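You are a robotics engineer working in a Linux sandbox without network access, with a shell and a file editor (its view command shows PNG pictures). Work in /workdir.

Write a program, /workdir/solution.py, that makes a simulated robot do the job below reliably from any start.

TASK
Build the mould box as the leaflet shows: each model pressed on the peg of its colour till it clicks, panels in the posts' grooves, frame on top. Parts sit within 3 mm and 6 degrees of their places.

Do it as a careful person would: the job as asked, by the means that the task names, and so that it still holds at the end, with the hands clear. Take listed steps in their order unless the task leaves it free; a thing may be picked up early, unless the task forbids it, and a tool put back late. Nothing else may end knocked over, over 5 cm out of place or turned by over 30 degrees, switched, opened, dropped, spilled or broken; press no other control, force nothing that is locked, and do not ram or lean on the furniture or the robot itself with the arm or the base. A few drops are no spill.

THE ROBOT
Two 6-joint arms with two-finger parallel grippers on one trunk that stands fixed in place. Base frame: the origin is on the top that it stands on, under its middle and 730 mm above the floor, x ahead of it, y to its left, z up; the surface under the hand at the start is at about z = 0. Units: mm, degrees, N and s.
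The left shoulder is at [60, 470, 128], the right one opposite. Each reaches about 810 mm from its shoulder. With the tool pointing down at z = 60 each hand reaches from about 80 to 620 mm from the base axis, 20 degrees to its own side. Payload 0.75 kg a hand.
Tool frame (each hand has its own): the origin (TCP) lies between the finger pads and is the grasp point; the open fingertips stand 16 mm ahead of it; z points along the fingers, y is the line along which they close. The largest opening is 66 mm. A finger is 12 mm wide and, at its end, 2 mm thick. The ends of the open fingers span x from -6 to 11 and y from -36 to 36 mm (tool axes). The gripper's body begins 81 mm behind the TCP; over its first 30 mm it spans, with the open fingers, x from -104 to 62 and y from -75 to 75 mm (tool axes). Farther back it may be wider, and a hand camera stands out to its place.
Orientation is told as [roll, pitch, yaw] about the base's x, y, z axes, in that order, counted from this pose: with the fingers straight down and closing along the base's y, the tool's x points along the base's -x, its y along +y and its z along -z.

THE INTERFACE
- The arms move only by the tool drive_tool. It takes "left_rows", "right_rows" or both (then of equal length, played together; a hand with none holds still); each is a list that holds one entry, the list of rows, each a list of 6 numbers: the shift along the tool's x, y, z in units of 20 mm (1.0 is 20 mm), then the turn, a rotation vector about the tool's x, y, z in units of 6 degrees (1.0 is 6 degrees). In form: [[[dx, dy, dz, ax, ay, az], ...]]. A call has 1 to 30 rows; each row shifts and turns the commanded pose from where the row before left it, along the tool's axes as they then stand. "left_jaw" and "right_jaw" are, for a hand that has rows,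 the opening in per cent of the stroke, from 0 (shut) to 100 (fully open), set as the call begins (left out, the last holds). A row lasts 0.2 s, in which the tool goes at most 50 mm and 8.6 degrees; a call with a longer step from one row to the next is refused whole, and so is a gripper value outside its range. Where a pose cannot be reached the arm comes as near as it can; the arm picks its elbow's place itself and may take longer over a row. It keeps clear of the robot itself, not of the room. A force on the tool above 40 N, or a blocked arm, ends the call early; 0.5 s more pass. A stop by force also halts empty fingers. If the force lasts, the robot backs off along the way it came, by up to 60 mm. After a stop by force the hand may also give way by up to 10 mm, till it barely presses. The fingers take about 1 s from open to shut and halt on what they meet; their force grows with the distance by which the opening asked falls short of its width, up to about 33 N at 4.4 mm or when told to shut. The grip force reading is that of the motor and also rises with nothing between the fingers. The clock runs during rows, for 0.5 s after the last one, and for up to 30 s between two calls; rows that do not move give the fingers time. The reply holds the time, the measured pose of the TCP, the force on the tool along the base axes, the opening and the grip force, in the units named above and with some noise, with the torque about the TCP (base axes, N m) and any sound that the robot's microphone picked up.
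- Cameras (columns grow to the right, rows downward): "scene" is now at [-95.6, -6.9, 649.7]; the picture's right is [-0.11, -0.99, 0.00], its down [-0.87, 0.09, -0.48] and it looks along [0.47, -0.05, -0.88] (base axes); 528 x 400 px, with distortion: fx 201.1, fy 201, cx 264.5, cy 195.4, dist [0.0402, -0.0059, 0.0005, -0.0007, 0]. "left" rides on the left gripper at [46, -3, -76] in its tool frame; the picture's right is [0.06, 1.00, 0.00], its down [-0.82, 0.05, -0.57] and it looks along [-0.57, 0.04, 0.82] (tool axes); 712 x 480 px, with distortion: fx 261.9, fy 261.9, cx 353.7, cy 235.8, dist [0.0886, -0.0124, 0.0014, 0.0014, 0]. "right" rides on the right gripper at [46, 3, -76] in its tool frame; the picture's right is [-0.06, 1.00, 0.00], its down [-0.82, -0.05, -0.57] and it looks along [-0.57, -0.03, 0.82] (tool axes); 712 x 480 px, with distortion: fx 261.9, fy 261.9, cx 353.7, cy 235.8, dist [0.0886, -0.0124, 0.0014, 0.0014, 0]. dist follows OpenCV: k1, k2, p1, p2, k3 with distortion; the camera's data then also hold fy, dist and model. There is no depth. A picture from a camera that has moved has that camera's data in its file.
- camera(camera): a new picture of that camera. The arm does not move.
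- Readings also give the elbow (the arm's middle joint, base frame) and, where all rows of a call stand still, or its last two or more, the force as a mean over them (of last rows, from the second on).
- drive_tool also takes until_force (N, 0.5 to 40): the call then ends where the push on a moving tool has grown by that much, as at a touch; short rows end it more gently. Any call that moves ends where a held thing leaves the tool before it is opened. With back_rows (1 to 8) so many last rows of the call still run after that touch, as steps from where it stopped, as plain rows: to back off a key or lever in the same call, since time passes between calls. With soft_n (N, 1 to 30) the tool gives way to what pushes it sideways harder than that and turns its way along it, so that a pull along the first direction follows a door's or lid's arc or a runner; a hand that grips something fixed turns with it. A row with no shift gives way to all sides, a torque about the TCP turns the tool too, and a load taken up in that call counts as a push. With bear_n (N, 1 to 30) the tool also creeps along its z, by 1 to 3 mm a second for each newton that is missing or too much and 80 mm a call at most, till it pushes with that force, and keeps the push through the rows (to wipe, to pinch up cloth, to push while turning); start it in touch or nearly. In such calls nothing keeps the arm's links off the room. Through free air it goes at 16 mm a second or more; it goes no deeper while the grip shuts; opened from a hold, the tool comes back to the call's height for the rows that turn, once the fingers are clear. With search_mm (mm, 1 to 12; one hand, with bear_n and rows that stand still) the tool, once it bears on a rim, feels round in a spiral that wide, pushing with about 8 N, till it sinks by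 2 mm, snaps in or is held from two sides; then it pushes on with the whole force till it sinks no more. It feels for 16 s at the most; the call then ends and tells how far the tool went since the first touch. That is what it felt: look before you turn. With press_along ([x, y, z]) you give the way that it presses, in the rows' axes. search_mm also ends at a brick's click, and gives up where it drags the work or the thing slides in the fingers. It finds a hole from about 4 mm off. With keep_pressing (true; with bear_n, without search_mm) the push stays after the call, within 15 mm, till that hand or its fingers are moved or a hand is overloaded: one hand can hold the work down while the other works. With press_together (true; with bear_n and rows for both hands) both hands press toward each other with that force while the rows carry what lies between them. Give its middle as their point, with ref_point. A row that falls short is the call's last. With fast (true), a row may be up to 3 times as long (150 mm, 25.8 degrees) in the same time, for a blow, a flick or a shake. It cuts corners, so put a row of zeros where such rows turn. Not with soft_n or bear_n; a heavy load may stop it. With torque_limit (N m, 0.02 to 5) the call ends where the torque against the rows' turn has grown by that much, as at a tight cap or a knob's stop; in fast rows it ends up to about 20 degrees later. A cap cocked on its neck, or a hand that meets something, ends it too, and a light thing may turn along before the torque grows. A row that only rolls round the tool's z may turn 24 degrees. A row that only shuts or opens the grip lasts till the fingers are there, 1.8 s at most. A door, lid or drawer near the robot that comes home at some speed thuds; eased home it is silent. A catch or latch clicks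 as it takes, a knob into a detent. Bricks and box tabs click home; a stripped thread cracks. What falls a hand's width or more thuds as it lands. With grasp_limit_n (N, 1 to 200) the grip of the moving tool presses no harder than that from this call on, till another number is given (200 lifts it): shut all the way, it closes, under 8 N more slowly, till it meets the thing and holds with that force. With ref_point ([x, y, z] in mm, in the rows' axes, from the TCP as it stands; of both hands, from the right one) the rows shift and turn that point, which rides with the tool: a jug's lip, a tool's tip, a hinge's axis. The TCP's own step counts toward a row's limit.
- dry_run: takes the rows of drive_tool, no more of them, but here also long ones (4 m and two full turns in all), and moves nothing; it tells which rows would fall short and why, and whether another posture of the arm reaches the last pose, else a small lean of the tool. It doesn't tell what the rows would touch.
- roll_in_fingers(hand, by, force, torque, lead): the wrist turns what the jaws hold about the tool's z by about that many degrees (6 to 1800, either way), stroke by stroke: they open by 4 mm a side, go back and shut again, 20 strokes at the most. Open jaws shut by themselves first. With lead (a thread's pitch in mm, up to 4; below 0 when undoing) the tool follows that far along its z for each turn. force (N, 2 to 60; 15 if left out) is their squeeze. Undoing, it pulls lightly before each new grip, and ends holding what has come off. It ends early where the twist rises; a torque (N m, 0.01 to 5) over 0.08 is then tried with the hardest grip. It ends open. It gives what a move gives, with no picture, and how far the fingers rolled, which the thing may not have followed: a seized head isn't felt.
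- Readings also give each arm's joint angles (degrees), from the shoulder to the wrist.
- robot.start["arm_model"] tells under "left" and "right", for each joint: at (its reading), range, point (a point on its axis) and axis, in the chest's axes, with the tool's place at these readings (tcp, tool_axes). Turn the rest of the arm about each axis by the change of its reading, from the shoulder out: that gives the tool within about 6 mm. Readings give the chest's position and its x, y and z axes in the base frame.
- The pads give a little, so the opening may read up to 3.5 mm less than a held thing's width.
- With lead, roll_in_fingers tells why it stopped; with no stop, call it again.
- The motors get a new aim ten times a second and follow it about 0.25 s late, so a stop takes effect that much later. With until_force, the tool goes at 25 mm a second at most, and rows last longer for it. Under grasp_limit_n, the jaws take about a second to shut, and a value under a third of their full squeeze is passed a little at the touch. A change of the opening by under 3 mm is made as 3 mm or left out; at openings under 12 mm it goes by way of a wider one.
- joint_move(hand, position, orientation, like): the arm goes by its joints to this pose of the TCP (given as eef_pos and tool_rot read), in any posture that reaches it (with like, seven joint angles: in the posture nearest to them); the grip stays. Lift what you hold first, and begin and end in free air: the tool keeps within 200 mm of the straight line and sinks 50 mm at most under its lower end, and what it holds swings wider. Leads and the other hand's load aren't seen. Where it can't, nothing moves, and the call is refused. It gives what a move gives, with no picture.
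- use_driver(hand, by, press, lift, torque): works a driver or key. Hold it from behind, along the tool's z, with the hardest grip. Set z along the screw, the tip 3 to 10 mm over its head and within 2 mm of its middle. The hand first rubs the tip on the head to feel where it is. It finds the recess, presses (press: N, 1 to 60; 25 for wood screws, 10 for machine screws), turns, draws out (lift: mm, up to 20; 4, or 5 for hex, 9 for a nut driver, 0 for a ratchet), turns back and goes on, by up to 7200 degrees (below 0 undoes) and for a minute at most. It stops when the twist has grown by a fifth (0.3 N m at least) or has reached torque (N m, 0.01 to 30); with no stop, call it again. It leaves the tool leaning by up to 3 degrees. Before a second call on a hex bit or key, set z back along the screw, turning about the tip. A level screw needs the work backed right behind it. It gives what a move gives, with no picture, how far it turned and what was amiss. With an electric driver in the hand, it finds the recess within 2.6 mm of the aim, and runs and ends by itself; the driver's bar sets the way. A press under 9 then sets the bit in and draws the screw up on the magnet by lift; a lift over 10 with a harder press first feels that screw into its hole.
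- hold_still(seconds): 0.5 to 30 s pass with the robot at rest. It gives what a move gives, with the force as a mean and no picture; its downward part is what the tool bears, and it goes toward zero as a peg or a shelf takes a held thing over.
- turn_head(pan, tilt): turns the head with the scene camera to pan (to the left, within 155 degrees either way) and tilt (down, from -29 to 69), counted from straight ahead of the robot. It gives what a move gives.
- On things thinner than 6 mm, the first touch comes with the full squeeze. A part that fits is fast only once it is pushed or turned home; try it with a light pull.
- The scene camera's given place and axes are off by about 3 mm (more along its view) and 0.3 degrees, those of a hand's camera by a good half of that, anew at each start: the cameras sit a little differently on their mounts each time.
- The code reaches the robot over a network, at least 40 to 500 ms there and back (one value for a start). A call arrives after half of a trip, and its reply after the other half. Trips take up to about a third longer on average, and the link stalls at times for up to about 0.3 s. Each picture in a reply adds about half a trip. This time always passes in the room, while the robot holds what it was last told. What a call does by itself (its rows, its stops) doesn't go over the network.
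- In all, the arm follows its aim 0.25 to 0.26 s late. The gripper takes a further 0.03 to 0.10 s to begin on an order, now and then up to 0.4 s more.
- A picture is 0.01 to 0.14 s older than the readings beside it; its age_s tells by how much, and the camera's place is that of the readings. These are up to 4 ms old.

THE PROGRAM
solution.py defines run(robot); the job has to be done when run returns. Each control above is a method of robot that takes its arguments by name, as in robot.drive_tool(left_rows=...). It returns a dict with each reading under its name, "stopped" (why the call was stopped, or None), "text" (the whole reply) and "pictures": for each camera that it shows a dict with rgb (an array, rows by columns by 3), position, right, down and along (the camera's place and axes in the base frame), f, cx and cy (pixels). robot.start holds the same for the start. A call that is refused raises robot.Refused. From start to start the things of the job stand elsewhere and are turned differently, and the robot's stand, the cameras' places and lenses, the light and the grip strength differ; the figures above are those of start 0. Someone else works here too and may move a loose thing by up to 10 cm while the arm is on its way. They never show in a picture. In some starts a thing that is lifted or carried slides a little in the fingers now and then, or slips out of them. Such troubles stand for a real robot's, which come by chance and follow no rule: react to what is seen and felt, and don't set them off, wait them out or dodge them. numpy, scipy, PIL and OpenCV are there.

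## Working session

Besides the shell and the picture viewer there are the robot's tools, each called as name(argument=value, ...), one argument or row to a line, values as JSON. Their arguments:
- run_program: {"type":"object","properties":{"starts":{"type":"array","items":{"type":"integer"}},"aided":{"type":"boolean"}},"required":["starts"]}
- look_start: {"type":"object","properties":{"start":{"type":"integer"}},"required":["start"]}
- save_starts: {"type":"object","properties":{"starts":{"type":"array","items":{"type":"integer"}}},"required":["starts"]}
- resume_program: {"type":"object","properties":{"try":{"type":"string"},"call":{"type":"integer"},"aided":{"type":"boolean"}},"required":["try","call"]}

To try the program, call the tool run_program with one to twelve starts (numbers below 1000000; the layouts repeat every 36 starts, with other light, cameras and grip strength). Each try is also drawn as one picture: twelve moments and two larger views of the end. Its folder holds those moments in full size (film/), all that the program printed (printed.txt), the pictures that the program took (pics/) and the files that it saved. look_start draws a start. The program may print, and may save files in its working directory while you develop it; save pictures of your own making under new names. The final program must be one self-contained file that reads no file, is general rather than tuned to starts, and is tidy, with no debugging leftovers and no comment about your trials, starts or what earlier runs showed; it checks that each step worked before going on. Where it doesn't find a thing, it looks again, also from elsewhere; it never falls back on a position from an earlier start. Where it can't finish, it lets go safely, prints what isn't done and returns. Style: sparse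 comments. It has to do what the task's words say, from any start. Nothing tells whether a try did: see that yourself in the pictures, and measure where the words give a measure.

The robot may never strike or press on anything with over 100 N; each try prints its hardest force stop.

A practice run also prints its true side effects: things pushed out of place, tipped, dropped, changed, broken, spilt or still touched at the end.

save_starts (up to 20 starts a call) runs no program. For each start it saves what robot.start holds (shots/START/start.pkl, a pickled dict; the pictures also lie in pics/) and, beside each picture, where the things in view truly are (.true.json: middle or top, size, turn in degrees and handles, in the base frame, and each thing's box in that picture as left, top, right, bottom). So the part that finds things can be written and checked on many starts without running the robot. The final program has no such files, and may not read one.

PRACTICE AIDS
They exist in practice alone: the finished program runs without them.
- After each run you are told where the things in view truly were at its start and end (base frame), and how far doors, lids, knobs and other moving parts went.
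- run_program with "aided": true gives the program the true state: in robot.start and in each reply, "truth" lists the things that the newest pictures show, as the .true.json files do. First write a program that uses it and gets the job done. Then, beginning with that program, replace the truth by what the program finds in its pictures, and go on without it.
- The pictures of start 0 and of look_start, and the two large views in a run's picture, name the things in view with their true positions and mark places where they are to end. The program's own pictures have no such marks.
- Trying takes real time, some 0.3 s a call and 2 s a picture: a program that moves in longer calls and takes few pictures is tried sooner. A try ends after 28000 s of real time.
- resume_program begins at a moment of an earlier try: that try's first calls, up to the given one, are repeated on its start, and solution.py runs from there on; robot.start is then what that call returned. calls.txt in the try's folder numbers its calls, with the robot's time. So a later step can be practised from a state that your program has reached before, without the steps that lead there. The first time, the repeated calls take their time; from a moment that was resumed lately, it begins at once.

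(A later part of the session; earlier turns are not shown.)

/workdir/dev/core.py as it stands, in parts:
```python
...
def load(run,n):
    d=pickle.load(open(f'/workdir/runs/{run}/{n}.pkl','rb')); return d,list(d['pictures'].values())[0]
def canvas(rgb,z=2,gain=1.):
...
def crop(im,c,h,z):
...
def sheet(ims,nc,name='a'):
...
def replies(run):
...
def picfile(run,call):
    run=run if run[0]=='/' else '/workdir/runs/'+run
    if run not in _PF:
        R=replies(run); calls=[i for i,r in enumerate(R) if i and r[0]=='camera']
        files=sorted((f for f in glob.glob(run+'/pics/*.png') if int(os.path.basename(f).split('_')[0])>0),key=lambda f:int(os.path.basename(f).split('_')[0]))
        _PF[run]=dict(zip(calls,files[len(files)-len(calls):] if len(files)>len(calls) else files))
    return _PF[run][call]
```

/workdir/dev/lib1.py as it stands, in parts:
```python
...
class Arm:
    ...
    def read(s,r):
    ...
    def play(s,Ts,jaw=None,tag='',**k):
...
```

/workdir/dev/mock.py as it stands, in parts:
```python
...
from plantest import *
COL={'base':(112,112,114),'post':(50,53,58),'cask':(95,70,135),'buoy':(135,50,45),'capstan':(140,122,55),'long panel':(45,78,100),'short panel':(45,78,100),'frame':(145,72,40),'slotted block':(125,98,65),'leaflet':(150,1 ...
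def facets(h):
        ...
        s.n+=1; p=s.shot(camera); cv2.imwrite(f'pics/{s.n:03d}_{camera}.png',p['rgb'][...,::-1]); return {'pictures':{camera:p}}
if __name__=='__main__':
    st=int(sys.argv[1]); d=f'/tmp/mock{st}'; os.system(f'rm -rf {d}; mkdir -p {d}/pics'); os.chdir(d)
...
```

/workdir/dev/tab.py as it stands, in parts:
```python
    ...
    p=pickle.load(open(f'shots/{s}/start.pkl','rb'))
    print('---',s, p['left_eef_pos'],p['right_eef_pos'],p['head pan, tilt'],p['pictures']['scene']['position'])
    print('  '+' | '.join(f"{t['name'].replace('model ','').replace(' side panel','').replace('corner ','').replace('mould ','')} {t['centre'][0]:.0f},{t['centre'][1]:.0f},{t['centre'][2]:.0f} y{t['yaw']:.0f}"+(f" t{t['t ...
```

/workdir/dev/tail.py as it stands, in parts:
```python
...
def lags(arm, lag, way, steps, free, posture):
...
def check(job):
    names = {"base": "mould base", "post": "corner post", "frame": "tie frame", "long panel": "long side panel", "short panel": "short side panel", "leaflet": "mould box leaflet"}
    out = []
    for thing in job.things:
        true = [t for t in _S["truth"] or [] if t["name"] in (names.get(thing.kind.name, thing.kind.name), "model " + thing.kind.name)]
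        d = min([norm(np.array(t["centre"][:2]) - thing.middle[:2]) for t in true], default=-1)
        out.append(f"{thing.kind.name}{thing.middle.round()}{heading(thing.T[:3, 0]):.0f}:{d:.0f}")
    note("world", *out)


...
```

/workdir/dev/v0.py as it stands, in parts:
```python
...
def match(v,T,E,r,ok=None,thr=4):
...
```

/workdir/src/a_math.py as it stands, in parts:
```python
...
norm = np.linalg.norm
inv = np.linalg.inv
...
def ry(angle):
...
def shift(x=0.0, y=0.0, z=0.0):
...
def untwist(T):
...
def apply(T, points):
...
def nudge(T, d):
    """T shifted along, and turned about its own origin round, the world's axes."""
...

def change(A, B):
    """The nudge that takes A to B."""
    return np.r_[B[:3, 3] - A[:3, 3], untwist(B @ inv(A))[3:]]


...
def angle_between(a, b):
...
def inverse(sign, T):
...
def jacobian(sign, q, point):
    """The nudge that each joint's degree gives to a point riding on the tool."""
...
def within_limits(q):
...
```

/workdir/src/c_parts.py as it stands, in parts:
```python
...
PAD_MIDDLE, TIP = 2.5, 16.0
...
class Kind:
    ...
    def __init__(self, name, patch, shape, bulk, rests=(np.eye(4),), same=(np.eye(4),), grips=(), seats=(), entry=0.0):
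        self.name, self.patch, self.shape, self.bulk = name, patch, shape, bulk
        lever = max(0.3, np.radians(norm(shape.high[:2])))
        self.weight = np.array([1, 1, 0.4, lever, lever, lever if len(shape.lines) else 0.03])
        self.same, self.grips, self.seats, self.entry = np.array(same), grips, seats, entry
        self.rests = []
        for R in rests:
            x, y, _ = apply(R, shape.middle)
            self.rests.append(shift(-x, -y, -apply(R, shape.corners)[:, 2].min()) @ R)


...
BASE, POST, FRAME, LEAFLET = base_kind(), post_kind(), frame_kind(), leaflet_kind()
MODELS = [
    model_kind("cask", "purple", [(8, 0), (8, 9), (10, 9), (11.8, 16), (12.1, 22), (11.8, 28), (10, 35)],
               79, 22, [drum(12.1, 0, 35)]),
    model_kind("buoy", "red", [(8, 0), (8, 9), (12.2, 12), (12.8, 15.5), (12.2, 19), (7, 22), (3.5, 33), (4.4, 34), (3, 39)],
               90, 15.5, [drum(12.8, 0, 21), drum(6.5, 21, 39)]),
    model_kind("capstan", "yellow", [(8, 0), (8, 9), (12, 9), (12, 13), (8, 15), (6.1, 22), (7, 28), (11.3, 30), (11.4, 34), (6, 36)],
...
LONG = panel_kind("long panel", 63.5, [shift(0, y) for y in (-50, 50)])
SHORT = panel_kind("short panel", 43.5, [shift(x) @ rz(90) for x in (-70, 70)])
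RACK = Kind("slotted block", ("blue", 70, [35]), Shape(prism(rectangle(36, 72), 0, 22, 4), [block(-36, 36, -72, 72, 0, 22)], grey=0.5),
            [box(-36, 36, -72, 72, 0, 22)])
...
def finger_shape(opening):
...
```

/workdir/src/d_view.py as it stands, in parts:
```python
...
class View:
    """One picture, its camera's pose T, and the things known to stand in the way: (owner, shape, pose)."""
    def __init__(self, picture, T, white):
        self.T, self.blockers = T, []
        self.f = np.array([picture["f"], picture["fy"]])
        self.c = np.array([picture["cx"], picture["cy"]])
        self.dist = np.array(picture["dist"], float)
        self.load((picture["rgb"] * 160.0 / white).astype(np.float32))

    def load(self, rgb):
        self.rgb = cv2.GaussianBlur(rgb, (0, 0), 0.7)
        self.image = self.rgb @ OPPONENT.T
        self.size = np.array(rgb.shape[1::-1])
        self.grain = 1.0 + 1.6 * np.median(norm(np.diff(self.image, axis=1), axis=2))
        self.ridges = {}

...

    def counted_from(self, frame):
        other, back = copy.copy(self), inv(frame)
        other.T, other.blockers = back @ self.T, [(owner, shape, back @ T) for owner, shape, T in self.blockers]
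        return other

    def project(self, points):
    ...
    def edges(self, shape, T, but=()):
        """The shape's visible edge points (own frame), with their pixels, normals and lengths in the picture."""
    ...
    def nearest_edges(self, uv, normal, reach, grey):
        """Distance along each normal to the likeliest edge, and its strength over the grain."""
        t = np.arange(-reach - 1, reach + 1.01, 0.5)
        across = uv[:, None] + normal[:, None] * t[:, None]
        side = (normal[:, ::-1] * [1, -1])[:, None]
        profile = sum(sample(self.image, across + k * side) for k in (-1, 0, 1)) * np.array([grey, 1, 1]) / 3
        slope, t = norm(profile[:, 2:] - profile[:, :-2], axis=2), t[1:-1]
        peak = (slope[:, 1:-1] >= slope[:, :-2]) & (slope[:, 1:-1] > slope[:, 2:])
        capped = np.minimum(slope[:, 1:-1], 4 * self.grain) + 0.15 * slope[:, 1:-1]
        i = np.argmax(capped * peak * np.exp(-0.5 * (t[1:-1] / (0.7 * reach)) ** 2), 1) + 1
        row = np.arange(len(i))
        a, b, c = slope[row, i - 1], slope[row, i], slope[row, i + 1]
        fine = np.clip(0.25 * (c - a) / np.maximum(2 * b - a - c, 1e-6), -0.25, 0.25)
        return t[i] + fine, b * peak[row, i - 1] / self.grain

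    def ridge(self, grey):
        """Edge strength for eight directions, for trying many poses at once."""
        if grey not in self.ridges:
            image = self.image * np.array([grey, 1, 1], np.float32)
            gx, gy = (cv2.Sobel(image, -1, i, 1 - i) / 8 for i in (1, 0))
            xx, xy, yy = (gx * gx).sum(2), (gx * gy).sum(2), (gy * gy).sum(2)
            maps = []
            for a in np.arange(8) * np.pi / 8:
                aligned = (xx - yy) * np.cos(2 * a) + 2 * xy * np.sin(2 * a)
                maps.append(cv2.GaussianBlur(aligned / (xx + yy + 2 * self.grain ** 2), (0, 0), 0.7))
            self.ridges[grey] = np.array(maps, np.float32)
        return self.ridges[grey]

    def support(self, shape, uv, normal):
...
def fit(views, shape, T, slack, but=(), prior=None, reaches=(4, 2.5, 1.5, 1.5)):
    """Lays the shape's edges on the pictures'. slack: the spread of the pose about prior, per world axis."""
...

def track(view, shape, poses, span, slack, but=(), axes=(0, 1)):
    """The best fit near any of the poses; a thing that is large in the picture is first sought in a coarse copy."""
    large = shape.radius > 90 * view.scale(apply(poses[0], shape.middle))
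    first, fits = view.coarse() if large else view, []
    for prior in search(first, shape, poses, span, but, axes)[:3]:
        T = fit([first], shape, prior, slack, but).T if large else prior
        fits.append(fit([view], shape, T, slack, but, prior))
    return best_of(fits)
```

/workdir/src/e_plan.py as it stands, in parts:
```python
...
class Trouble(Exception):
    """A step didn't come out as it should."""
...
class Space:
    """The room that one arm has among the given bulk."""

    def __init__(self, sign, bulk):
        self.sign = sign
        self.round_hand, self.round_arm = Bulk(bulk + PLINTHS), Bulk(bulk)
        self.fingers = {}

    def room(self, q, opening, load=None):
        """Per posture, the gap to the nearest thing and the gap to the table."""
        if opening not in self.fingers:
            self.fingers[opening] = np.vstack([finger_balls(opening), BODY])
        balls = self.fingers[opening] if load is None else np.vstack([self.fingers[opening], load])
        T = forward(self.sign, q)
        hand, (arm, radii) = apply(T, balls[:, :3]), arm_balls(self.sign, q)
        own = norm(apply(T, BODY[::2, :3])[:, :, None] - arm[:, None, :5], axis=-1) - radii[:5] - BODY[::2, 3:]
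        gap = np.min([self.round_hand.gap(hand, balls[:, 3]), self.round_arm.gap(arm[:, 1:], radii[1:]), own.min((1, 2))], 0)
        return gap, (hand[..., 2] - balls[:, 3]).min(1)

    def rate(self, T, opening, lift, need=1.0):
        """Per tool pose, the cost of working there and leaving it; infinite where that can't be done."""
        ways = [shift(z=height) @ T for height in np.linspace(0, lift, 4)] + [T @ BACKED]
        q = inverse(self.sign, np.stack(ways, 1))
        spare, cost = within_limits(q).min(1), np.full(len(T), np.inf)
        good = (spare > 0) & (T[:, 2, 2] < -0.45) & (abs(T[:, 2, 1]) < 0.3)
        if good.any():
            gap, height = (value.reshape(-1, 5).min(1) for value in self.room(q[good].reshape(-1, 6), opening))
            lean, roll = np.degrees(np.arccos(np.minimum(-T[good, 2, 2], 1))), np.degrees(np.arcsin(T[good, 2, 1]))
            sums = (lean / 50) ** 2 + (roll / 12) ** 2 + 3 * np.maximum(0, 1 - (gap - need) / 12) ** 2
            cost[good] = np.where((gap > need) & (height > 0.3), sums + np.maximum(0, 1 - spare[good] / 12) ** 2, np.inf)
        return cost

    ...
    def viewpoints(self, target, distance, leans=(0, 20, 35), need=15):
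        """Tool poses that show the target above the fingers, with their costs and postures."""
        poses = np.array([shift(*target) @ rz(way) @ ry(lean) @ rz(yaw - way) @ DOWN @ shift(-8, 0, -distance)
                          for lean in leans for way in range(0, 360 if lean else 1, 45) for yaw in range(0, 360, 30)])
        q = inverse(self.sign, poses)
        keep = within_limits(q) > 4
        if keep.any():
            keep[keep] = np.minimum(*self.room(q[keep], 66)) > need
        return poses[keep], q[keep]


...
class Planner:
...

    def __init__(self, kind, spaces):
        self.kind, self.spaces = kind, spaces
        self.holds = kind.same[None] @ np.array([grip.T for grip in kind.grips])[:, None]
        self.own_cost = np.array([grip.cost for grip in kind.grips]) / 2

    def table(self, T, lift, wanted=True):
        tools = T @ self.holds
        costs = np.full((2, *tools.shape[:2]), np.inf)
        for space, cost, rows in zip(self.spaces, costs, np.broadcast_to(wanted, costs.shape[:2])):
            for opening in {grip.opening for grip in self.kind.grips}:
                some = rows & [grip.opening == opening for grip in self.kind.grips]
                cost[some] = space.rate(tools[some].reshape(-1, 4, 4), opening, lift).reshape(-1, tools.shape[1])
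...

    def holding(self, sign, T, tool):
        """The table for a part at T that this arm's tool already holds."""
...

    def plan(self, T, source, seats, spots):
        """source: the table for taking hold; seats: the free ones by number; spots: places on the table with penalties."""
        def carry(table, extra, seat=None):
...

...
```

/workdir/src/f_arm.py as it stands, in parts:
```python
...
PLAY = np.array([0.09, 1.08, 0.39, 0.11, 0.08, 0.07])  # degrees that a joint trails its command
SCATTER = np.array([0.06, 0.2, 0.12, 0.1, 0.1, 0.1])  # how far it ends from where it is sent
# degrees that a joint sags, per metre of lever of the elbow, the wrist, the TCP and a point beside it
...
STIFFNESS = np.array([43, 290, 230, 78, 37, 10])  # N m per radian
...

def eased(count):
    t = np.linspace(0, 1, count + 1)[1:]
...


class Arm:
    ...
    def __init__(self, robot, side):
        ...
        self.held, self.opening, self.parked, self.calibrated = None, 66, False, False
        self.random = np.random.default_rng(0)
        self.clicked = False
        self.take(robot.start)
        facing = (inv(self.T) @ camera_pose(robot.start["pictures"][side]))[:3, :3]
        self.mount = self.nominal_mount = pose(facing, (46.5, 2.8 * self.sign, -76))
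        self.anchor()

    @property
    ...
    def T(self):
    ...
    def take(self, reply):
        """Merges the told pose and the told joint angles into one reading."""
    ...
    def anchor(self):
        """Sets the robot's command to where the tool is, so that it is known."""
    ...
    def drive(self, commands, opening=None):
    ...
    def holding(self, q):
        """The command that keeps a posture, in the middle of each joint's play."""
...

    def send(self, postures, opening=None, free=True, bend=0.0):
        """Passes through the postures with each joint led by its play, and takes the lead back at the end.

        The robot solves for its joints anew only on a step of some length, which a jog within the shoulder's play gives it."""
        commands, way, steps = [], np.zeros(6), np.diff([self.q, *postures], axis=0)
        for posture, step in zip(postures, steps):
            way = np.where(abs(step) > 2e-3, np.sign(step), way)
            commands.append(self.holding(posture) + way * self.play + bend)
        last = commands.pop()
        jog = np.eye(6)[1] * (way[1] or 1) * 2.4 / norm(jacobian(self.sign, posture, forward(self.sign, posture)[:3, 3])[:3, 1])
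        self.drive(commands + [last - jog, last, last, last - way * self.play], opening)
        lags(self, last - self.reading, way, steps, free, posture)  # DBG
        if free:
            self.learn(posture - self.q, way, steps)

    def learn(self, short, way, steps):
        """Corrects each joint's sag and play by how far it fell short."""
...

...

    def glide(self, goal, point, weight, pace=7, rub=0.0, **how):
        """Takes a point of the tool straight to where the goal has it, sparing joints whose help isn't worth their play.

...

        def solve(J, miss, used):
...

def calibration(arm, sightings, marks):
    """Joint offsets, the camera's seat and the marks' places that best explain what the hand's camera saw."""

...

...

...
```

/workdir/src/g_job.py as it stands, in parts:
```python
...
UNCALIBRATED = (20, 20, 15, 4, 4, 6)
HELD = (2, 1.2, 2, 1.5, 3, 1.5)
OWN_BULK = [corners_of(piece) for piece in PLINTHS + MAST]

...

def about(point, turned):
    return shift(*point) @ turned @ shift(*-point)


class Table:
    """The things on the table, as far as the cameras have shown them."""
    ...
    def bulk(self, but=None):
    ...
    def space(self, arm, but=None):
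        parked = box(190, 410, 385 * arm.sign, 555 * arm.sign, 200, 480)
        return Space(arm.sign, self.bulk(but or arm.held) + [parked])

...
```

```bash
cd /workdir
cd dev && cat > inhand.py <<'E'
# builds a test set of in-hand pictures with truth from runs' state pickles
from core import *
import re
_K={k.name:k for k in MODELS+[BASE,POST,FRAME,LEAFLET,LONG,SHORT,RACK]}
NAMES={"base":"mould base","post":"corner post","frame":"tie frame","long panel":"long side panel","short panel":"short side panel"}
def state(run,n):
    class L(pickle.Unpickler):
        def persistent_load(s,key): return None if key=='robot' else _K[key[5:]] if key.startswith('kind') else globals()[key[6:]]
    return L(open(f'/workdir/runs/{run}/state{n}.pkl','rb')).load()
def cases(run):
    R=replies(run); ns=sorted(int(re.findall(r'state(\d+)',f)[0]) for f in glob.glob(f'/workdir/runs/{run}/state*.pkl'))
    lines=open(f'/workdir/runs/{run}/log.txt').read().split('\n'); seen=set()
    for l in lines:
        m=re.match(r'\s*(\d+)\s+\S+ fit \d+ held (.*?) 0\.',l)
        if not m or int(m[1]) in seen: continue
        c=int(m[1]); seen.add(c)
        picks=[int(x.split()[0]) for x in lines if ' gripped ' in x]
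        last=max(p for p in picks if p<c); nxt=min([p for p in picks if p>c],default=1e9)
        for n in ns:
            if last<n<nxt:
                job=state(run,n); arms=[a for a in job.arms if a.held]
                if arms: break
        else: continue
        arm=arms[0]; arm.take(next(R[i][2] for i in range(c,0,-1) if 'left_eef_pos' in R[i][2]))
        pic=dict(R[c][2]['pictures'][arm.side]); pic['rgb']=cv2.imread(picfile(run,c))[...,::-1]
        kind=arm.held.kind; tr=[t for t in R[c][2]['truth'] if t['name'] in(NAMES.get(kind.name),'model '+kind.name)]
        if not tr: continue
        t=min(tr,key=lambda t:norm(np.array(t['centre'])-arm.held.middle))
        yield dict(run=run,call=c,pick=last,kind=kind.name,pic=pic,white=job.whites[arm.side],T=arm.T,mount=arm.mount,width=arm.width,taken=arm.held.taken,truth=t)
if __name__=='__main__':
    out=[c for run in sys.argv[1:] for c in cases(run)]
    pickle.dump(out,open('inhand.pkl','wb')); print(len(out))
E
python3 inhand.py 017_start1 017_start2 017_start6 017_start13 && python3 - <<'E'
from core import *
C=pickle.load(open('inhand.pkl','rb')); seen={}
K={k.name:k for k in MODELS+[POST,FRAME,LONG,SHORT]}
for c in C:
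    key=(c['run'],c['pick'])
    if key in seen: continue
    seen[key]=1
    k=K[c['kind']]; T=c['T']@c['taken']; t=c['truth']
    print(c['run'],c['call'],c['kind'],'prior centre err',apply(T,k.shape.middle)-t['centre'],'tilt %.1f'%angle_between(T[:3,2],(0,0,1)),t['tilt'])
E
```

```text
173
017_start1 56 cask prior centre err [4.65 2.45 2.56] tilt 0.7 1
017_start1 93 buoy prior centre err [4.45 3.14 2.29] tilt 0.3 1
017_start1 283 capstan prior centre err [ 5.47  3.53 -1.21] tilt 0.5 3
017_start1 311 post prior centre err [ 5.38 -1.36 -1.8 ] tilt 0.4 1
017_start1 339 post prior centre err [6.98 0.03 1.84] tilt 0.4 1
017_start1 372 post prior centre err [ 7.83 -2.12 -1.44] tilt 0.4 0
017_start1 401 post prior centre err [ 5.81  2.59 -1.98] tilt 0.3 0
017_start1 429 long panel prior centre err [ 5.14  0.03 -0.11] tilt 0.5 1
017_start2 56 cask prior centre err [-3.43 -0.95 -0.79] tilt 0.2 0
017_start2 84 buoy prior centre err [-4.71 -1.89  0.72] tilt 0.2 1
017_start6 53 cask prior centre err [-2.74  3.18  1.59] tilt 0.3 2
017_start6 85 buoy prior centre err [-3.46  3.39  2.42] tilt 0.3 1
017_start6 116 capstan prior centre err [-2.71  3.96 -0.52] tilt 0.4 0
017_start6 185 post prior centre err [ 0.84  1.86 -0.81] tilt 0.0 0
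017_start6 214 post prior centre err [ 0.88  2.45 -0.71] tilt 0.2 0
017_start6 250 post prior centre err [ 1.25  1.83 -0.72] tilt 0.3 0
017_start6 293 post prior centre err [ 0.48  2.61 -0.68] tilt 0.1 2
017_start6 315 long panel prior centre err [ 0.24  2.46 -0.45] tilt 0.3 0
017_start6 336 long panel prior centre err [0.43 2.21 0.12] tilt 0.1 0
017_start6 373 short panel prior centre err [0.84 2.52 0.3 ] tilt 0.2 0
017_start6 396 short panel prior centre err [0.47 3.41 1.19] tilt 0.6 0
017_start6 454 short panel prior centre err [-1.74  3.23 -1.2 ] tilt 0.3 0
017_start13 74 cask prior centre err [-2.03 -2.04  0.74] tilt 0.3 2
017_start13 195 buoy prior centre err [-1.55 -1.29  3.06] tilt 0.2 0
```

```bash
cd /workdir/dev && cat > ih2.py <<'E'
from core import *
C=pickle.load(open('inhand.pkl','rb'))
K={k.name:k for k in MODELS+[POST,FRAME,LONG,SHORT]}
def mkview(c,gamma):
    v=View(c['pic'],c['mount'],c['white'])
    if gamma!=1: v.load((160*(np.maximum(c['pic']['rgb']*160./c['white'],1)/160)**gamma/gamma).astype(np.float32))
    v.blockers=[(0,finger_shape(c['width']),np.eye(4))]; return v
def scan(c,gamma,grey):
    k=K[c['kind']]; v=mkview(c,gamma); k.shape.grey=grey; out=[]
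    for a in range(-48,49,4):
        P=about(np.array([PAD_MIDDLE,0,10]),ry(a))@c['taken']
        f=fit([v],k.shape,P,(1.5,1,1.5,1,1.2,1),reaches=(3,2,1.5))
        out.append((a,f))
    return out
if __name__=='__main__':
    sel=[c for c in C if (c['run'][4:],c['call']) in [('start2',84),('start2',144),('start1',93),('start6',85),('start6',116),('start6',354),('start6',423),('start6',349),('start6',419),('start13',195)]]
    for c in sel:
        print(c['run'],c['call'],c['kind'],'truth tilt',c['truth']['tilt'],'prior tilt %.1f'%angle_between((c['T']@c['taken'])[:3,2],(0,0,1)))
        for gamma,grey in((1,.4),(1,1),(.5,1),(.5,.6)):
            o=scan(c,gamma,grey); o.sort(key=lambda x:-x[1].share)
            print('   ',gamma,grey,' | '.join('%d %.2f %d t%.0f'%(a,f.share,f.length,angle_between((c['T']@f.T)[:3,2],(0,0,1))) for a,f in o[:5]))
E
python3 ih2.py
```

```text
017_start1 93 buoy truth tilt 1 prior tilt 0.3
    1 0.4 12 0.49 678 t12 | 0 0.42 542 t1 | 8 0.42 614 t9 | 16 0.41 615 t15 | -8 0.35 515 t8
    1 1 12 0.56 678 t12 | 0 0.52 542 t1 | 8 0.47 615 t9 | 16 0.46 615 t15 | -8 0.44 515 t7
    0.5 1 12 0.59 676 t13 | 0 0.58 539 t1 | 8 0.51 606 t9 | 16 0.51 614 t15 | -8 0.50 513 t7
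    0.5 0.6 12 0.55 675 t12 | 0 0.52 539 t1 | 16 0.47 613 t15 | 8 0.47 612 t9 | -8 0.44 512 t7
017_start2 84 buoy truth tilt 1 prior tilt 0.2
    1 0.4 16 0.49 646 t16 | 0 0.46 510 t0 | 20 0.41 596 t20 | 12 0.39 584 t13 | 4 0.37 519 t4
    1 1 0 0.60 509 t0 | 16 0.56 645 t16 | 20 0.49 606 t19 | 4 0.48 517 t4 | -4 0.48 493 t3
    0.5 1 0 0.67 503 t0 | 16 0.60 644 t16 | 20 0.56 594 t19 | 4 0.54 510 t4 | -4 0.53 488 t4
    0.5 0.6 0 0.57 503 t0 | 16 0.55 644 t16 | 20 0.49 600 t19 | -4 0.49 487 t4 | 12 0.46 583 t13
017_start2 144 buoy truth tilt 12 prior tilt 17.6
    1 0.4 4 0.53 523 t13 | 16 0.52 650 t2 | 20 0.47 600 t2 | 8 0.43 551 t10 | 12 0.43 582 t5
    1 1 4 0.64 523 t13 | 16 0.58 650 t1 | 20 0.56 595 t3 | 0 0.53 512 t17 | 12 0.49 582 t5
    0.5 1 4 0.65 521 t13 | 16 0.60 648 t2 | 20 0.58 592 t3 | 0 0.57 511 t17 | 12 0.53 587 t5
    0.5 0.6 4 0.60 521 t13 | 16 0.57 648 t2 | 20 0.53 592 t3 | 0 0.49 512 t17 | 32 0.48 501 t16
017_start6 85 buoy truth tilt 1 prior tilt 0.3
    1 0.4 0 0.64 511 t0 | 4 0.53 519 t4 | -4 0.51 510 t4 | 16 0.45 625 t16 | 20 0.43 630 t19
    1 1 0 0.70 511 t0 | 4 0.57 519 t3 | -4 0.57 507 t3 | 16 0.54 625 t16 | 20 0.50 619 t20
    0.5 1 0 0.75 522 t0 | -4 0.63 509 t3 | 4 0.60 514 t3 | 16 0.56 619 t16 | 20 0.53 613 t20
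    0.5 0.6 0 0.74 511 t0 | -4 0.65 508 t3 | 4 0.58 514 t3 | 16 0.54 619 t16 | 8 0.50 543 t8
017_start6 116 capstan truth tilt 0 prior tilt 0.4
    1 0.4 0 0.70 555 t1 | 4 0.67 535 t2 | -4 0.38 574 t4 | 12 0.32 317 t12 | 8 0.26 488 t7
    1 1 0 0.71 549 t1 | 4 0.70 536 t2 | -4 0.40 570 t4 | 12 0.34 317 t12 | 8 0.30 492 t7
    0.5 1 4 0.71 535 t2 | 0 0.69 549 t1 | -4 0.41 570 t3 | 8 0.39 489 t7 | 12 0.37 314 t12
    0.5 0.6 4 0.71 535 t2 | 0 0.69 549 t1 | -4 0.41 575 t4 | 8 0.34 487 t7 | 12 0.33 315 t12
017_start6 349 long panel truth tilt 2 prior tilt 2.1
    1 0.4 4 0.81 680 t1 | 0 0.79 697 t0 | -4 0.72 688 t5 | 8 0.68 625 t4 | 28 0.63 374 t26
    1 1 4 0.80 672 t1 | 0 0.79 698 t0 | -4 0.74 688 t5 | -8 0.67 738 t9 | 8 0.66 626 t6
    0.5 1 0 0.78 703 t1 | 4 0.77 675 t1 | -4 0.72 683 t5 | -8 0.67 733 t9 | 8 0.64 625 t6
    0.5 0.6 4 0.77 676 t1 | 0 0.77 701 t1 | -4 0.72 685 t5 | 8 0.68 629 t5 | -8 0.63 727 t10
017_start6 354 long panel truth tilt 26 prior tilt 4.9
    1 0.4 -24 0.92 843 t27 | -20 0.92 823 t25 | -28 0.85 863 t31 | -16 0.85 800 t22 | 32 0.78 441 t28
    1 1 -24 0.94 844 t28 | -20 0.93 824 t25 | -16 0.85 801 t22 | -28 0.85 859 t31 | 32 0.78 431 t28
    0.5 1 -20 0.91 828 t26 | -24 0.91 836 t28 | -28 0.86 862 t31 | -16 0.80 802 t22 | 32 0.77 436 t28
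    0.5 0.6 -20 0.91 828 t26 | -24 0.90 847 t28 | -28 0.85 862 t31 | -16 0.79 797 t22 | 32 0.78 440 t28
017_start6 419 short panel truth tilt 1 prior tilt 0.5
    1 0.4 4 0.74 781 t4 | 0 0.73 790 t1 | -4 0.71 823 t4 | 8 0.69 804 t7 | -8 0.64 815 t8
    1 1 4 0.74 781 t3 | -4 0.72 785 t4 | 0 0.71 776 t1 | -8 0.67 820 t8 | 16 0.65 796 t15
    0.5 1 4 0.73 781 t3 | 0 0.73 791 t1 | -4 0.72 786 t4 | 8 0.68 764 t7 | 16 0.67 806 t16
    0.5 0.6 4 0.73 766 t3 | 0 0.72 790 t1 | -4 0.68 809 t4 | 8 0.65 769 t7 | -8 0.65 820 t8
017_start6 423 short panel truth tilt 45 prior tilt 2.0
    1 0.4 44 0.86 808 t46 | 40 0.84 792 t43 | 48 0.80 803 t49 | 36 0.74 777 t38 | 32 0.68 760 t34
    1 1 44 0.85 801 t46 | 40 0.83 792 t43 | 48 0.79 814 t49 | 36 0.74 776 t38 | 20 0.71 753 t22
    0.5 1 44 0.82 803 t46 | 40 0.79 793 t43 | 48 0.77 815 t49 | 36 0.71 777 t38 | 20 0.69 752 t22
    0.5 0.6 44 0.82 803 t46 | 40 0.80 792 t43 | 48 0.78 814 t49 | 36 0.70 778 t38 | 28 0.66 741 t30
017_start13 195 buoy truth tilt 0 prior tilt 0.2
    1 0.4 0 0.59 516 t0 | 12 0.54 647 t12 | 8 0.46 580 t8 | -4 0.45 510 t5 | 16 0.44 586 t15
    1 1 0 0.68 510 t0 | 12 0.57 647 t12 | -4 0.54 509 t4 | 8 0.52 580 t9 | 16 0.48 580 t16
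    0.5 1 0 0.72 503 t0 | 12 0.62 645 t12 | 8 0.59 584 t9 | -4 0.57 502 t3 | 16 0.54 580 t16
    0.5 0.6 0 0.68 503 t0 | 12 0.59 645 t12 | 8 0.54 584 t9 | -4 0.52 508 t4 | 16 0.50 580 t16
```

```bash
cd /workdir && cp -r src src_017 && python3 - <<'E'
import re
def sub(path, old, new, count=1):
    s=open(path).read(); assert old in s, (path, old[:60]); open(path,'w').write(s.replace(old,new,count))
F='src/f_arm.py'
s=open(F).read()
a=s.index('    def send(self'); b=s.index('    def learn(self')
s=s[:a]+'''    def send(self, postures, opening=None, free=True, bend=0.0):
        """Passes through the postures with each joint led by its play, and takes the lead back at the end."""
        commands, way, steps = [], np.zeros(6), np.diff([self.q, *postures], axis=0)
        if within_limits(np.array(postures)).min() < min(within_limits(self.q), -6) - 0.5:
            raise Unreachable(self, postures[-1])
        for posture, step in zip(postures, steps):
            way = np.where(abs(step) > 2e-3, np.sign(step), way)
            commands.append(self.holding(posture) + way * self.play + bend)
        last = commands[-1]
        self.drive(commands + [last, last, last - way * self.play], opening)
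        lags(self, last - self.reading, way, steps, free, posture)  # DBG
        if free:
            self.learn(posture - self.q, way, steps)

'''+s[b:]
a=s.index('    def glide(self'); b=s.index('def calibration(')
s=s[:a]+'''    def bend(self, point, force):
        """How far each joint's spring has to be wound for a point of the tool to exert the force."""
        return np.degrees(np.degrees(force @ jacobian(self.sign, self.q, apply(self.T, point))[:3]) / 1000 / STIFFNESS)

    def glide(self, goals, point, pace=7, free=True, push=(0, 0, 0)):
        """Takes a point of the tool in straight lines through the places that the goals give it."""
        at, postures = shift(*point), []
        stops = [T @ at for T in [self.T, *goals]]
        for start, end in zip(stops, stops[1:]):
            whole = change(start, end)
            shares = eased(int(max(norm(whole[:3]) / pace, norm(whole[3:]) / 3)) + 1)
            postures += [inverse(self.sign, nudge(start, whole * t) @ inv(at)) for t in shares]
        self.send(postures, free=free, bend=self.bend(point, np.array(push)))

    def settle(self, goal, point, weight, tolerance):
        """Brings a point of the tool close to where the goal has it, sparing joints whose help isn't worth their play.

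        weight: what a millimetre along, and a degree round, each of the world's axes counts for."""
        at, weight = shift(*point), np.array(weight)
        for _ in range(4):
            miss = change(self.T @ at, goal @ at) * weight
            if norm(miss) < tolerance:
                break
            if norm(miss) > 5:
                self.glide([goal], point)
                continue
            J, options = jacobian(self.sign, self.q, apply(self.T, point)) * weight[:, None], []
            for used in itertools.product((1, 0), repeat=6):
                A = J * used
                step, risk = np.linalg.solve(A.T @ A + 1e-3 * np.eye(6), A.T @ miss), SCATTER * norm(A, axis=0)
                options.append((norm(miss - A @ step) ** 2 + risk @ risk + 0.02 * step @ step, step))
            step = min(options, key=lambda option: option[0])[1]
            if not step.any():
                break
            self.send([self.q + step])

    def bear(self, point, force):
        self.glide([shift(z=-0.5) @ self.T], point, free=False, push=(0, 0, -force))

    def relax(self):
        self.send([self.q], free=False)


'''+s[b:]
open(F,'w').write(s)
sub(F,'''                self.anchor()
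                raise Trouble(f"the {self.side} arm can't get there")''','''                self.anchor()
                raise Unreachable(self, commands[-1] + self.offsets)''')
sub(F,'''def eased(count):''','''class Unreachable(Trouble):
    """The arm can't take a posture, which plans shun from then on."""

    def __init__(self, arm, q):
        super().__init__(f"the {arm.side} arm can't get there")
        arm.shunned.append(q)


def eased(count):''')
sub(F,'''        self.random = np.random.default_rng(0)
        self.clicked = False
''','''        self.clicked, self.shunned = False, []
''')
sub(F,'SCATTER = np.array([0.06, 0.2, 0.12, 0.1, 0.1, 0.1])','SCATTER = np.array([0.07, 0.2, 0.16, 0.15, 0.13, 0.2])')

E_='src/e_plan.py'
sub(E_,'''    def __init__(self, sign, bulk):
        self.sign = sign
''','''    def __init__(self, sign, bulk, shunned=()):
        self.sign, self.shunned = sign, shunned
''')
sub(E_,'''        return gap, (hand[..., 2] - balls[:, 3]).min(1)
''','''        return gap, (hand[..., 2] - balls[:, 3]).min(1)

    def spare(self, q):
        """Degrees to the nearest joint limit or shunned posture."""
        return np.min([within_limits(q)] + [norm((q - other) * [1, 1, 1, 0.4, 0.6, 0.3], axis=-1) - 15 for other in self.shunned], 0)
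''')
sub(E_,'spare, cost = within_limits(q).min(1), np.full','spare, cost = self.spare(q).min(1), np.full')
sub(E_,'keep = within_limits(q) > 4','keep = self.spare(q) > 4')
s=open(E_).read()
a=s.index('    def holding(self, sign'); b=s.index('    def plan(self, T')
s=s[:a]+'''    def holding(self, sign, T):
        """The table for a part at T that this arm holds by the last of the grips."""
        costs = np.full((2, len(self.holds)), np.inf)
        costs[[space.sign for space in self.spaces].index(sign), -1] = 0
        return costs, np.array([T @ self.holds[:, 0]] * 2)

'''+s[b:]
s=s.replace('''    def __init__(self, kind, spaces):
        self.kind, self.spaces = kind, spaces
        self.holds = kind.same[None] @ np.array([grip.T for grip in kind.grips])[:, None]
        self.own_cost = np.array([grip.cost for grip in kind.grips]) / 2
''','''    def __init__(self, kind, spaces, grips):
        self.kind, self.spaces, self.grips = kind, spaces, grips
        self.holds = kind.same[None] @ np.array([grip.T for grip in grips])[:, None]
        self.own_cost = np.array([grip.cost for grip in grips]) / 2
''').replace('self.kind.grips','self.grips')
open(E_,'w').write(s)
sub('src/g_job.py','return Space(arm.sign, self.bulk(but or arm.held) + [parked])','return Space(arm.sign, self.bulk(but or arm.held) + [parked], arm.shunned)')

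D='src/d_view.py'
sub(D,'''        self.T, self.blockers = T, []
''','''        self.T, self.blockers, self.least_grey = T, [], 0
''')
sub(D,'''    def counted_from(self, frame):
        other, back = copy.copy(self), inv(frame)
        other.T, other.blockers = back @ self.T, [(owner, shape, back @ T) for owner, shape, T in self.blockers]
        return other
''','''    def in_hand(self, tool):
        """The view counted from the tool, with the shade between the fingers lightened."""
        other, back = copy.copy(self), inv(tool)
        other.T, other.blockers = back @ self.T, [(owner, shape, back @ T) for owner, shape, T in self.blockers]
        other.load(np.sqrt(640 * np.maximum(self.raw, 1)))
        other.least_grey = 1
        return other
''')
sub(D,'''        self.rgb = cv2.GaussianBlur(rgb, (0, 0), 0.7)
''','''        self.raw, self.rgb = rgb, cv2.GaussianBlur(rgb, (0, 0), 0.7)
''')
sub(D,'* np.array([grey, 1, 1]) / 3','* np.array([max(grey, self.least_grey), 1, 1]) / 3')
sub(D,'image = self.image * np.array([grey, 1, 1], np.float32)','image = self.image * np.array([max(grey, self.least_grey), 1, 1], np.float32)')
sub(D,'''def track(view''','''def refit_held(view, shape, local, but):
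    """The part's pose in the fingers: as before, unless it fits clearly better when it has swung or slid."""
    fits, ranked = [fit([view], shape, local, (1.5, 1, 1, 1, 2, 1), but)], []
    slides = np.array([(x, 0, z) for x in np.arange(-9, 9.1, 0.6) for z in np.arange(-9, 13, 1.5)])
    for angle in range(-48, 49, 4):
        T = about(np.array([PAD_MIDDLE, 0, 10]), ry(angle)) @ local
        points, _, normal, length = (column[::2] for column in view.edges(shape, T, but))
        tried = slides[norm(slides, axis=1) < (14 if abs(angle) < 10 else 3)]
        if len(points) >= 8:
            score = view.support(shape, view.project(apply(T, points) + tried[:, None]), normal) @ length / length.sum()
            score -= 0.004 * norm(tried, axis=1)
            ranked.append((score.max(), shift(*tried[score.argmax()]) @ T))
    for _, T in sorted(ranked, key=lambda entry: -entry[0])[:4]:
        fits.append(fit([view], shape, T, (1.5, 1, 1.5, 1, 2, 1), but, reaches=(3, 2, 1.5)))
    return max(fits, key=lambda found: found.share - 0.05 * (found is not fits[0]))


def track(view''')
sub('src/a_math.py','''def change(A, B):''','''def about(point, turned):
    return shift(*point) @ turned @ shift(*-point)


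def change(A, B):''')
sub('src/g_job.py','''def about(point, turned):
    return shift(*point) @ turned @ shift(*-point)


''','')
sub('src/g_job.py','HELD = (2, 1.2, 2, 1.5, 3, 1.5)\n','')
E
cd dev && cat > ih3.py <<'E'
from core import *
import time
C=pickle.load(open('inhand.pkl','rb'))
K={k.name:k for k in MODELS+[POST,FRAME,LONG,SHORT]}
rng=np.random.default_rng(0); last=None; t0=time.time(); bad=0; n=0
for c in C:
    k=K[c['kind']]; v=View(c['pic'],c['T']@c['mount'],c['white']); v.blockers=[(0,finger_shape(c['width']),c['T'])]; v=v.in_hand(c['T'])
    first=(c['run'],c['pick'])!=last; last=(c['run'],c['pick'])
    if first: local=c['taken']
    f=refit_held(v,k.shape,local,()); d=untwist(f.T@inv(local)); dm=apply(f.T,k.shape.middle)-apply(local,k.shape.middle); local=f.T
    tilt=angle_between((c['T']@f.T)[:3,2],(0,0,1)); n+=1
    if first:
        outs=[]
        for s in ([4,0,0],[0,0,5],[-3,0,-3],[0,0,-6]):
            g=refit_held(v,k.shape,shift(*s)@f.T,()); outs.append((apply(g.T,k.shape.middle)-apply(f.T,k.shape.middle))[[0,2]].round(1))
        print(c['run'][4:],c['call'],c['kind'],'%.2f'%f.share,dm,'%.1f'%d[4],'tilt %.1f'%tilt,c['truth']['tilt'],'| slid',*outs)
    elif abs(tilt-c['truth']['tilt'])>3: print('     BAD',c['call'],'%.2f'%f.share,dm,'tilt %.1f'%tilt,c['truth']['tilt']); bad+=1
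print(bad,n,time.time()-t0)
E
python3 ih3.py
```

```text
start1 56 cask 0.79 [ 0.68  0.03 -1.54] 3.0 tilt 3.3 1 | slid [-0.  0.] [-0.1  0. ] [-0. -0.] [-0. -0.]
     BAD 73 0.27 [-1.84 -0.17  0.74] tilt 30.4 0
start1 93 buoy 0.58 [-0.65 -0.04  0.38] 0.0 tilt 0.6 1 | slid [-0.1  0.1] [-0.  0.] [-0.1  0.1] [ 0.  -0.1]
     BAD 153 0.61 [-0.07  0.09 -1.23] tilt 1.5 7
     BAD 155 0.59 [-0.1  -0.02  0.11] tilt 1.1 8
     BAD 164 0.62 [-0.04 -0.01 -0.08] tilt 1.5 9
     BAD 167 0.62 [-0.04  0.05 -0.06] tilt 1.3 10
     BAD 179 0.58 [-0.02 -0.06  0.06] tilt 3.7 7
     BAD 184 0.61 [ 0.04  0.05 -0.05] tilt 3.0 8
     BAD 192 0.60 [-0.04 -0.01 -0.03] tilt 8.0 3
start1 283 capstan 0.62 [ 0.01  0.34 -0.27] -0.8 tilt 1.8 3 | slid [ 0.6 -0.9] [0. 0.] [ 0.6 -0.9] [ 0.6 -0.9]
     BAD 295 0.31 [-5.99 -0.56 -3.83] tilt 6.1 3
start1 311 post 0.64 [-0.34  0.35  0.12] 0.8 tilt 1.4 1 | slid [0.5 0.4] [-0.2  0.6] [0.5 0.5] [0.5 0.5]
     BAD 322 0.30 [-1.19  0.04  0.33] tilt 7.9 2
start1 339 post 0.60 [ 0.24 -0.02  1.71] -0.5 tilt 0.5 1 | slid [-0.1  1.8] [-0.1  1.6] [-0.   1.5] [-0.2  1.8]
     BAD 357 0.35 [ 7.31 -0.28  8.97] tilt 5.5 1
start1 372 post 0.61 [-0.64  0.38 -0.62] 0.6 tilt 1.0 0 | slid [ 0.1 -0.3] [ 0.1 -0.4] [ 0.1 -0.3] [ 0.1 -0.3]
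start1 401 post 0.58 [-0.25 -0.17 -0.11] 0.7 tilt 0.8 0 | slid [-0.  0.] [ 0.1 -0.4] [-0. -0.] [-0. -0.]
     BAD 414 0.34 [ 5.78 -0.02 12.16] tilt 4.1 0
start1 429 long panel 0.67 [0.   0.44 0.03] 0.0 tilt 0.4 1 | slid [ 3.9 -0.2] [1.5 0.7] [-2.   0.8] [-0.9  0.4]
start2 56 cask 0.75 [-0.1   0.15  0.16] 0.6 tilt 0.7 0 | slid [-0.  0.] [-0.   0.1] [-0.1  0.2] [-0.  0.]
start2 84 buoy 0.67 [0.   0.15 0.86] -0.4 tilt 0.3 1 | slid [-0.1  0.2] [-0.2  0.3] [-0.1  0.2] [ 0. -0.]
start6 53 cask 0.77 [-0.8   0.14  0.86] -1.6 tilt 1.6 2 | slid [-0.2  0.3] [-0.1  0.1] [-0.2  0.3] [-0.2  0.3]
start6 85 buoy 0.76 [0.25 0.23 0.05] 0.1 tilt 0.4 1 | slid [ 0.2 -0.4] [-0.2  0.4] [-0.1  0.2] [-0.  0.]
start6 116 capstan 0.71 [-1.08  0.07  0.43] -1.3 tilt 1.1 0 | slid [ 0.6 -1. ] [-0.1  0.1] [ 0.6 -1. ] [ 0.6 -1. ]
start6 185 post 0.69 [-0.98  0.35  0.56] 0.4 tilt 0.6 0 | slid [-0.  0.] [-0.2  0.4] [-0.2  0.3] [-0.1  0.1]
start6 214 post 0.73 [-0.73  0.36  0.57] 0.4 tilt 0.4 0 | slid [-0.1  0.2] [0. 0.] [-0.1  0.2] [-0.1  0.2]
start6 250 post 0.65 [-0.29  0.43  0.03] 0.5 tilt 0.7 0 | slid [-0.1  0.1] [-0.   0.1] [-0.1  0.1] [-0.1  0.1]
start6 293 post 0.65 [ 0.18 -0.1  -1.06] 1.1 tilt 1.6 2 | slid [ 0.  -0.1] [ 0.  -0.1] [ 0.  -0.1] [ 0.  -0.1]
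start6 315 long panel 0.81 [-0.07  0.6  -0.44] -0.3 tilt 0.9 0 | slid [4.2 0. ] [-3.   1.2] [-2.3 -2.1] [ 2.6 -1. ]
start6 336 long panel 0.89 [ 2.45  0.13 -4.67] 1.4 tilt 1.4 0 | slid [ 2.  -1.3] [1.7 6. ] [-0.7  0.5] [-2.2  1.6]
     BAD 361 0.34 [ 0.07 -0.11  0.01] tilt 25.6 1
start6 373 short panel 0.84 [ 0.17  0.53 -0.58] 0.6 tilt 1.0 0 | slid [ 0.  -0.1] [ 0. -0.] [-3.6 -2.7] [ 0.  -0.1]
start6 396 short panel 0.71 [0.06 0.37 1.01] -0.9 tilt 1.1 0 | slid [-0.   0.1] [-0.4 -0.3] [0.  0.4] [ 0.1 -0.6]
     BAD 423 0.73 [9.2  0.06 0.53] tilt 41.2 45
start6 454 short panel 0.82 [ 0.45 -0.05 -0.65] 0.3 tilt 0.8 0 | slid [ 0.1 -0.2] [ 0.5 -0.7] [-3.5 -2.7] [ 0.5 -0.8]
start13 74 cask 0.75 [ 1.78 -0.1  -2.  ] 2.4 tilt 2.2 2 | slid [-1.4  7.3] [ 0.6 -0.1] [ 0.3 -0.3] [-1.4  7.2]
     BAD 113 0.79 [-1.24 -0.35  8.37] tilt 6.4 2
     BAD 121 0.74 [0.02 0.06 0.63] tilt 7.1 3
     BAD 131 0.75 [-0.03  0.02 -0.01] tilt 6.9 2
     BAD 133 0.78 [-0.03 -0.    0.04] tilt 6.5 3
     BAD 140 0.79 [-0.02 -0.04 -0.53] tilt 6.8 3
     BAD 148 0.74 [ 0.31  0.1  -0.07] tilt 10.4 2
     BAD 153 0.72 [-0.04 -0.03  0.01] tilt 10.3 2
     BAD 165 0.77 [-0.06  0.21 -1.36] tilt 7.2 2
     BAD 167 0.80 [ 0.14 -0.05 -0.39] tilt 8.9 3
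     BAD 171 0.80 [0.18 0.03 0.48] tilt 9.0 1
     BAD 175 0.80 [ 0.01 -0.05  0.06] tilt 9.0 1
start13 195 buoy 0.70 [-0.51  0.15  1.16] -0.1 tilt 0.4 0 | slid [-0.1  0.3] [-0.2  0.4] [-0.1  0.3] [-0.1  0.3]
25 173 86.84684920310974
```

```bash
cd /workdir/dev && grep 'fit' ../runs/017_start1/log.txt | awk '$1==73||$1==322||$1==357' | cut -c1-150; python3 - <<'E'
from core import *
ims=[]
for r,c in (('017_start1',73),('017_start1',322),('017_start13',74),('017_start13',113)):
    rgb=cv2.imread(picfile(r,c))[...,::-1]; ims.append(crop(canvas(rgb,3,215/np.percentile(rgb,98)),(356,200),100,3))
sheet(ims,2)
E
```

```text
  73  216.8 fit 27 held cask 0.69 301 [-13.62   0.11  26.3 ] [-0.45 -0.01 -0.19 -0.16  3.69 -0.17]
  73  216.8 fit 28 base 0.86 1924 [338.72 -50.14  16.27] [-0.27 -1.15  0.27 -0.02 -0.13  0.09]
 322  931.3 fit 114 held post 0.67 608 [ 3.21  0.57 58.5 ] [ 0.03  0.   -0.06  0.06 -0.06  0.01]
 322  931.3 fit 115 base 0.67 1601 [334.32 -66.21  16.35] [ 0.07  0.09  0.35 -0.99  0.07  0.02]
 357 1015.9 fit 130 held post 0.63 559 [ 2.93 -0.47 61.29] [-0.09  0.02  0.1  -0.04  0.05  0.04]
 357 1015.9 fit 131 base 0.71 2260 [333.78 -64.53  16.32] [-0.32  0.04  0.32 -0.02 -0.24 -0.01]
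```

View /workdir/view/a.png

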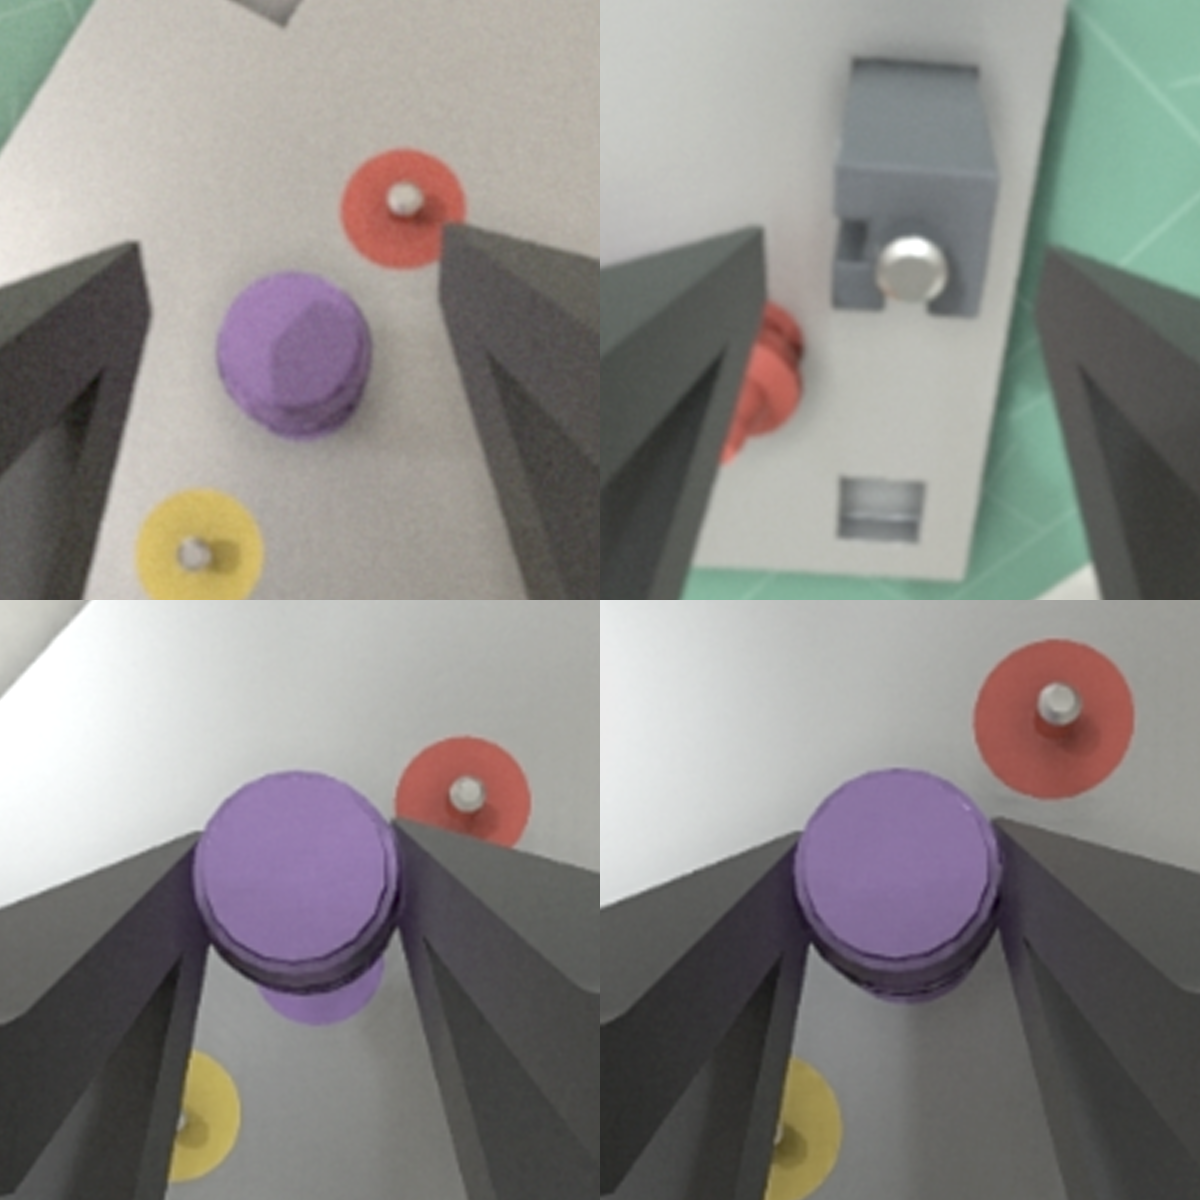

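```bash
cd /workdir/dev && ls ../runs/017_start1/pics | sed -n '1,8p;$p'; python3 - <<'E'
import re
s=open('core.py').read()
s=s.replace("_PF[run]=dict(zip(calls,files[len(files)-len(calls):] if len(files)>len(calls) else files))","_PF[run]=dict(zip(calls,files[len(files)-len(calls):] if len(files)>len(calls)+1 else files))")
open('core.py','w').write(s)
E
for s in 6 13 2; do grep -E 'fit [0-9]+ (cask|buoy|capstan)' ../runs/017_start$s/log.txt | cut -c1-70 | head -8; done
```

```text
000_left.json
000_left.png
000_right.json
000_right.png
000_scene.json
000_scene.png
008_scene.json
008_scene.png
496_left.png
  44  154.8 fit 19 cask 0.83 254 [   3.77 -194.14    8.5 ]
  47  165.4 fit 20 cask 0.77 314 [   5.16 -194.39    9.49]
  72  230.6 fit 31 buoy 0.81 362 [  79.25 -215.78   12.91]
  75  242.4 fit 32 buoy 0.77 457 [  80.81 -215.42   13.82]
 104  296.8 fit 43 capstan 0.87 423 [ 132.98 -112.74   13.15]
 106  306.0 fit 44 capstan 0.83 481 [ 133.25 -111.83   12.56]
  44  145.0 fit 19 cask 0.96 221 [ 394.39 -245.24    8.51]
  46  158.5 fit 20 cask 0.79 398 [ 394.37 -245.57    7.87]
  60  187.2 fit 22 cask 0.78 413 [388.15 -77.28   8.06]
  64  201.1 fit 23 cask 0.81 284 [387.33 -77.96   8.85]
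 182  561.1 fit 64 buoy 0.88 384 [ 152.39 -234.57   12.64]
 185  572.2 fit 65 buoy 0.68 490 [ 150.   -236.12   13.42]
  46  159.2 fit 19 cask 0.74 259 [ 140.47 -261.73    7.79]
  48  166.6 fit 20 cask 0.67 326 [ 140.3  -262.52    6.46]
  73  218.4 fit 31 buoy 0.70 403 [ 161.09 -325.13   12.51]
  76  229.2 fit 32 buoy 0.58 469 [ 160.2  -325.3    13.36]
```

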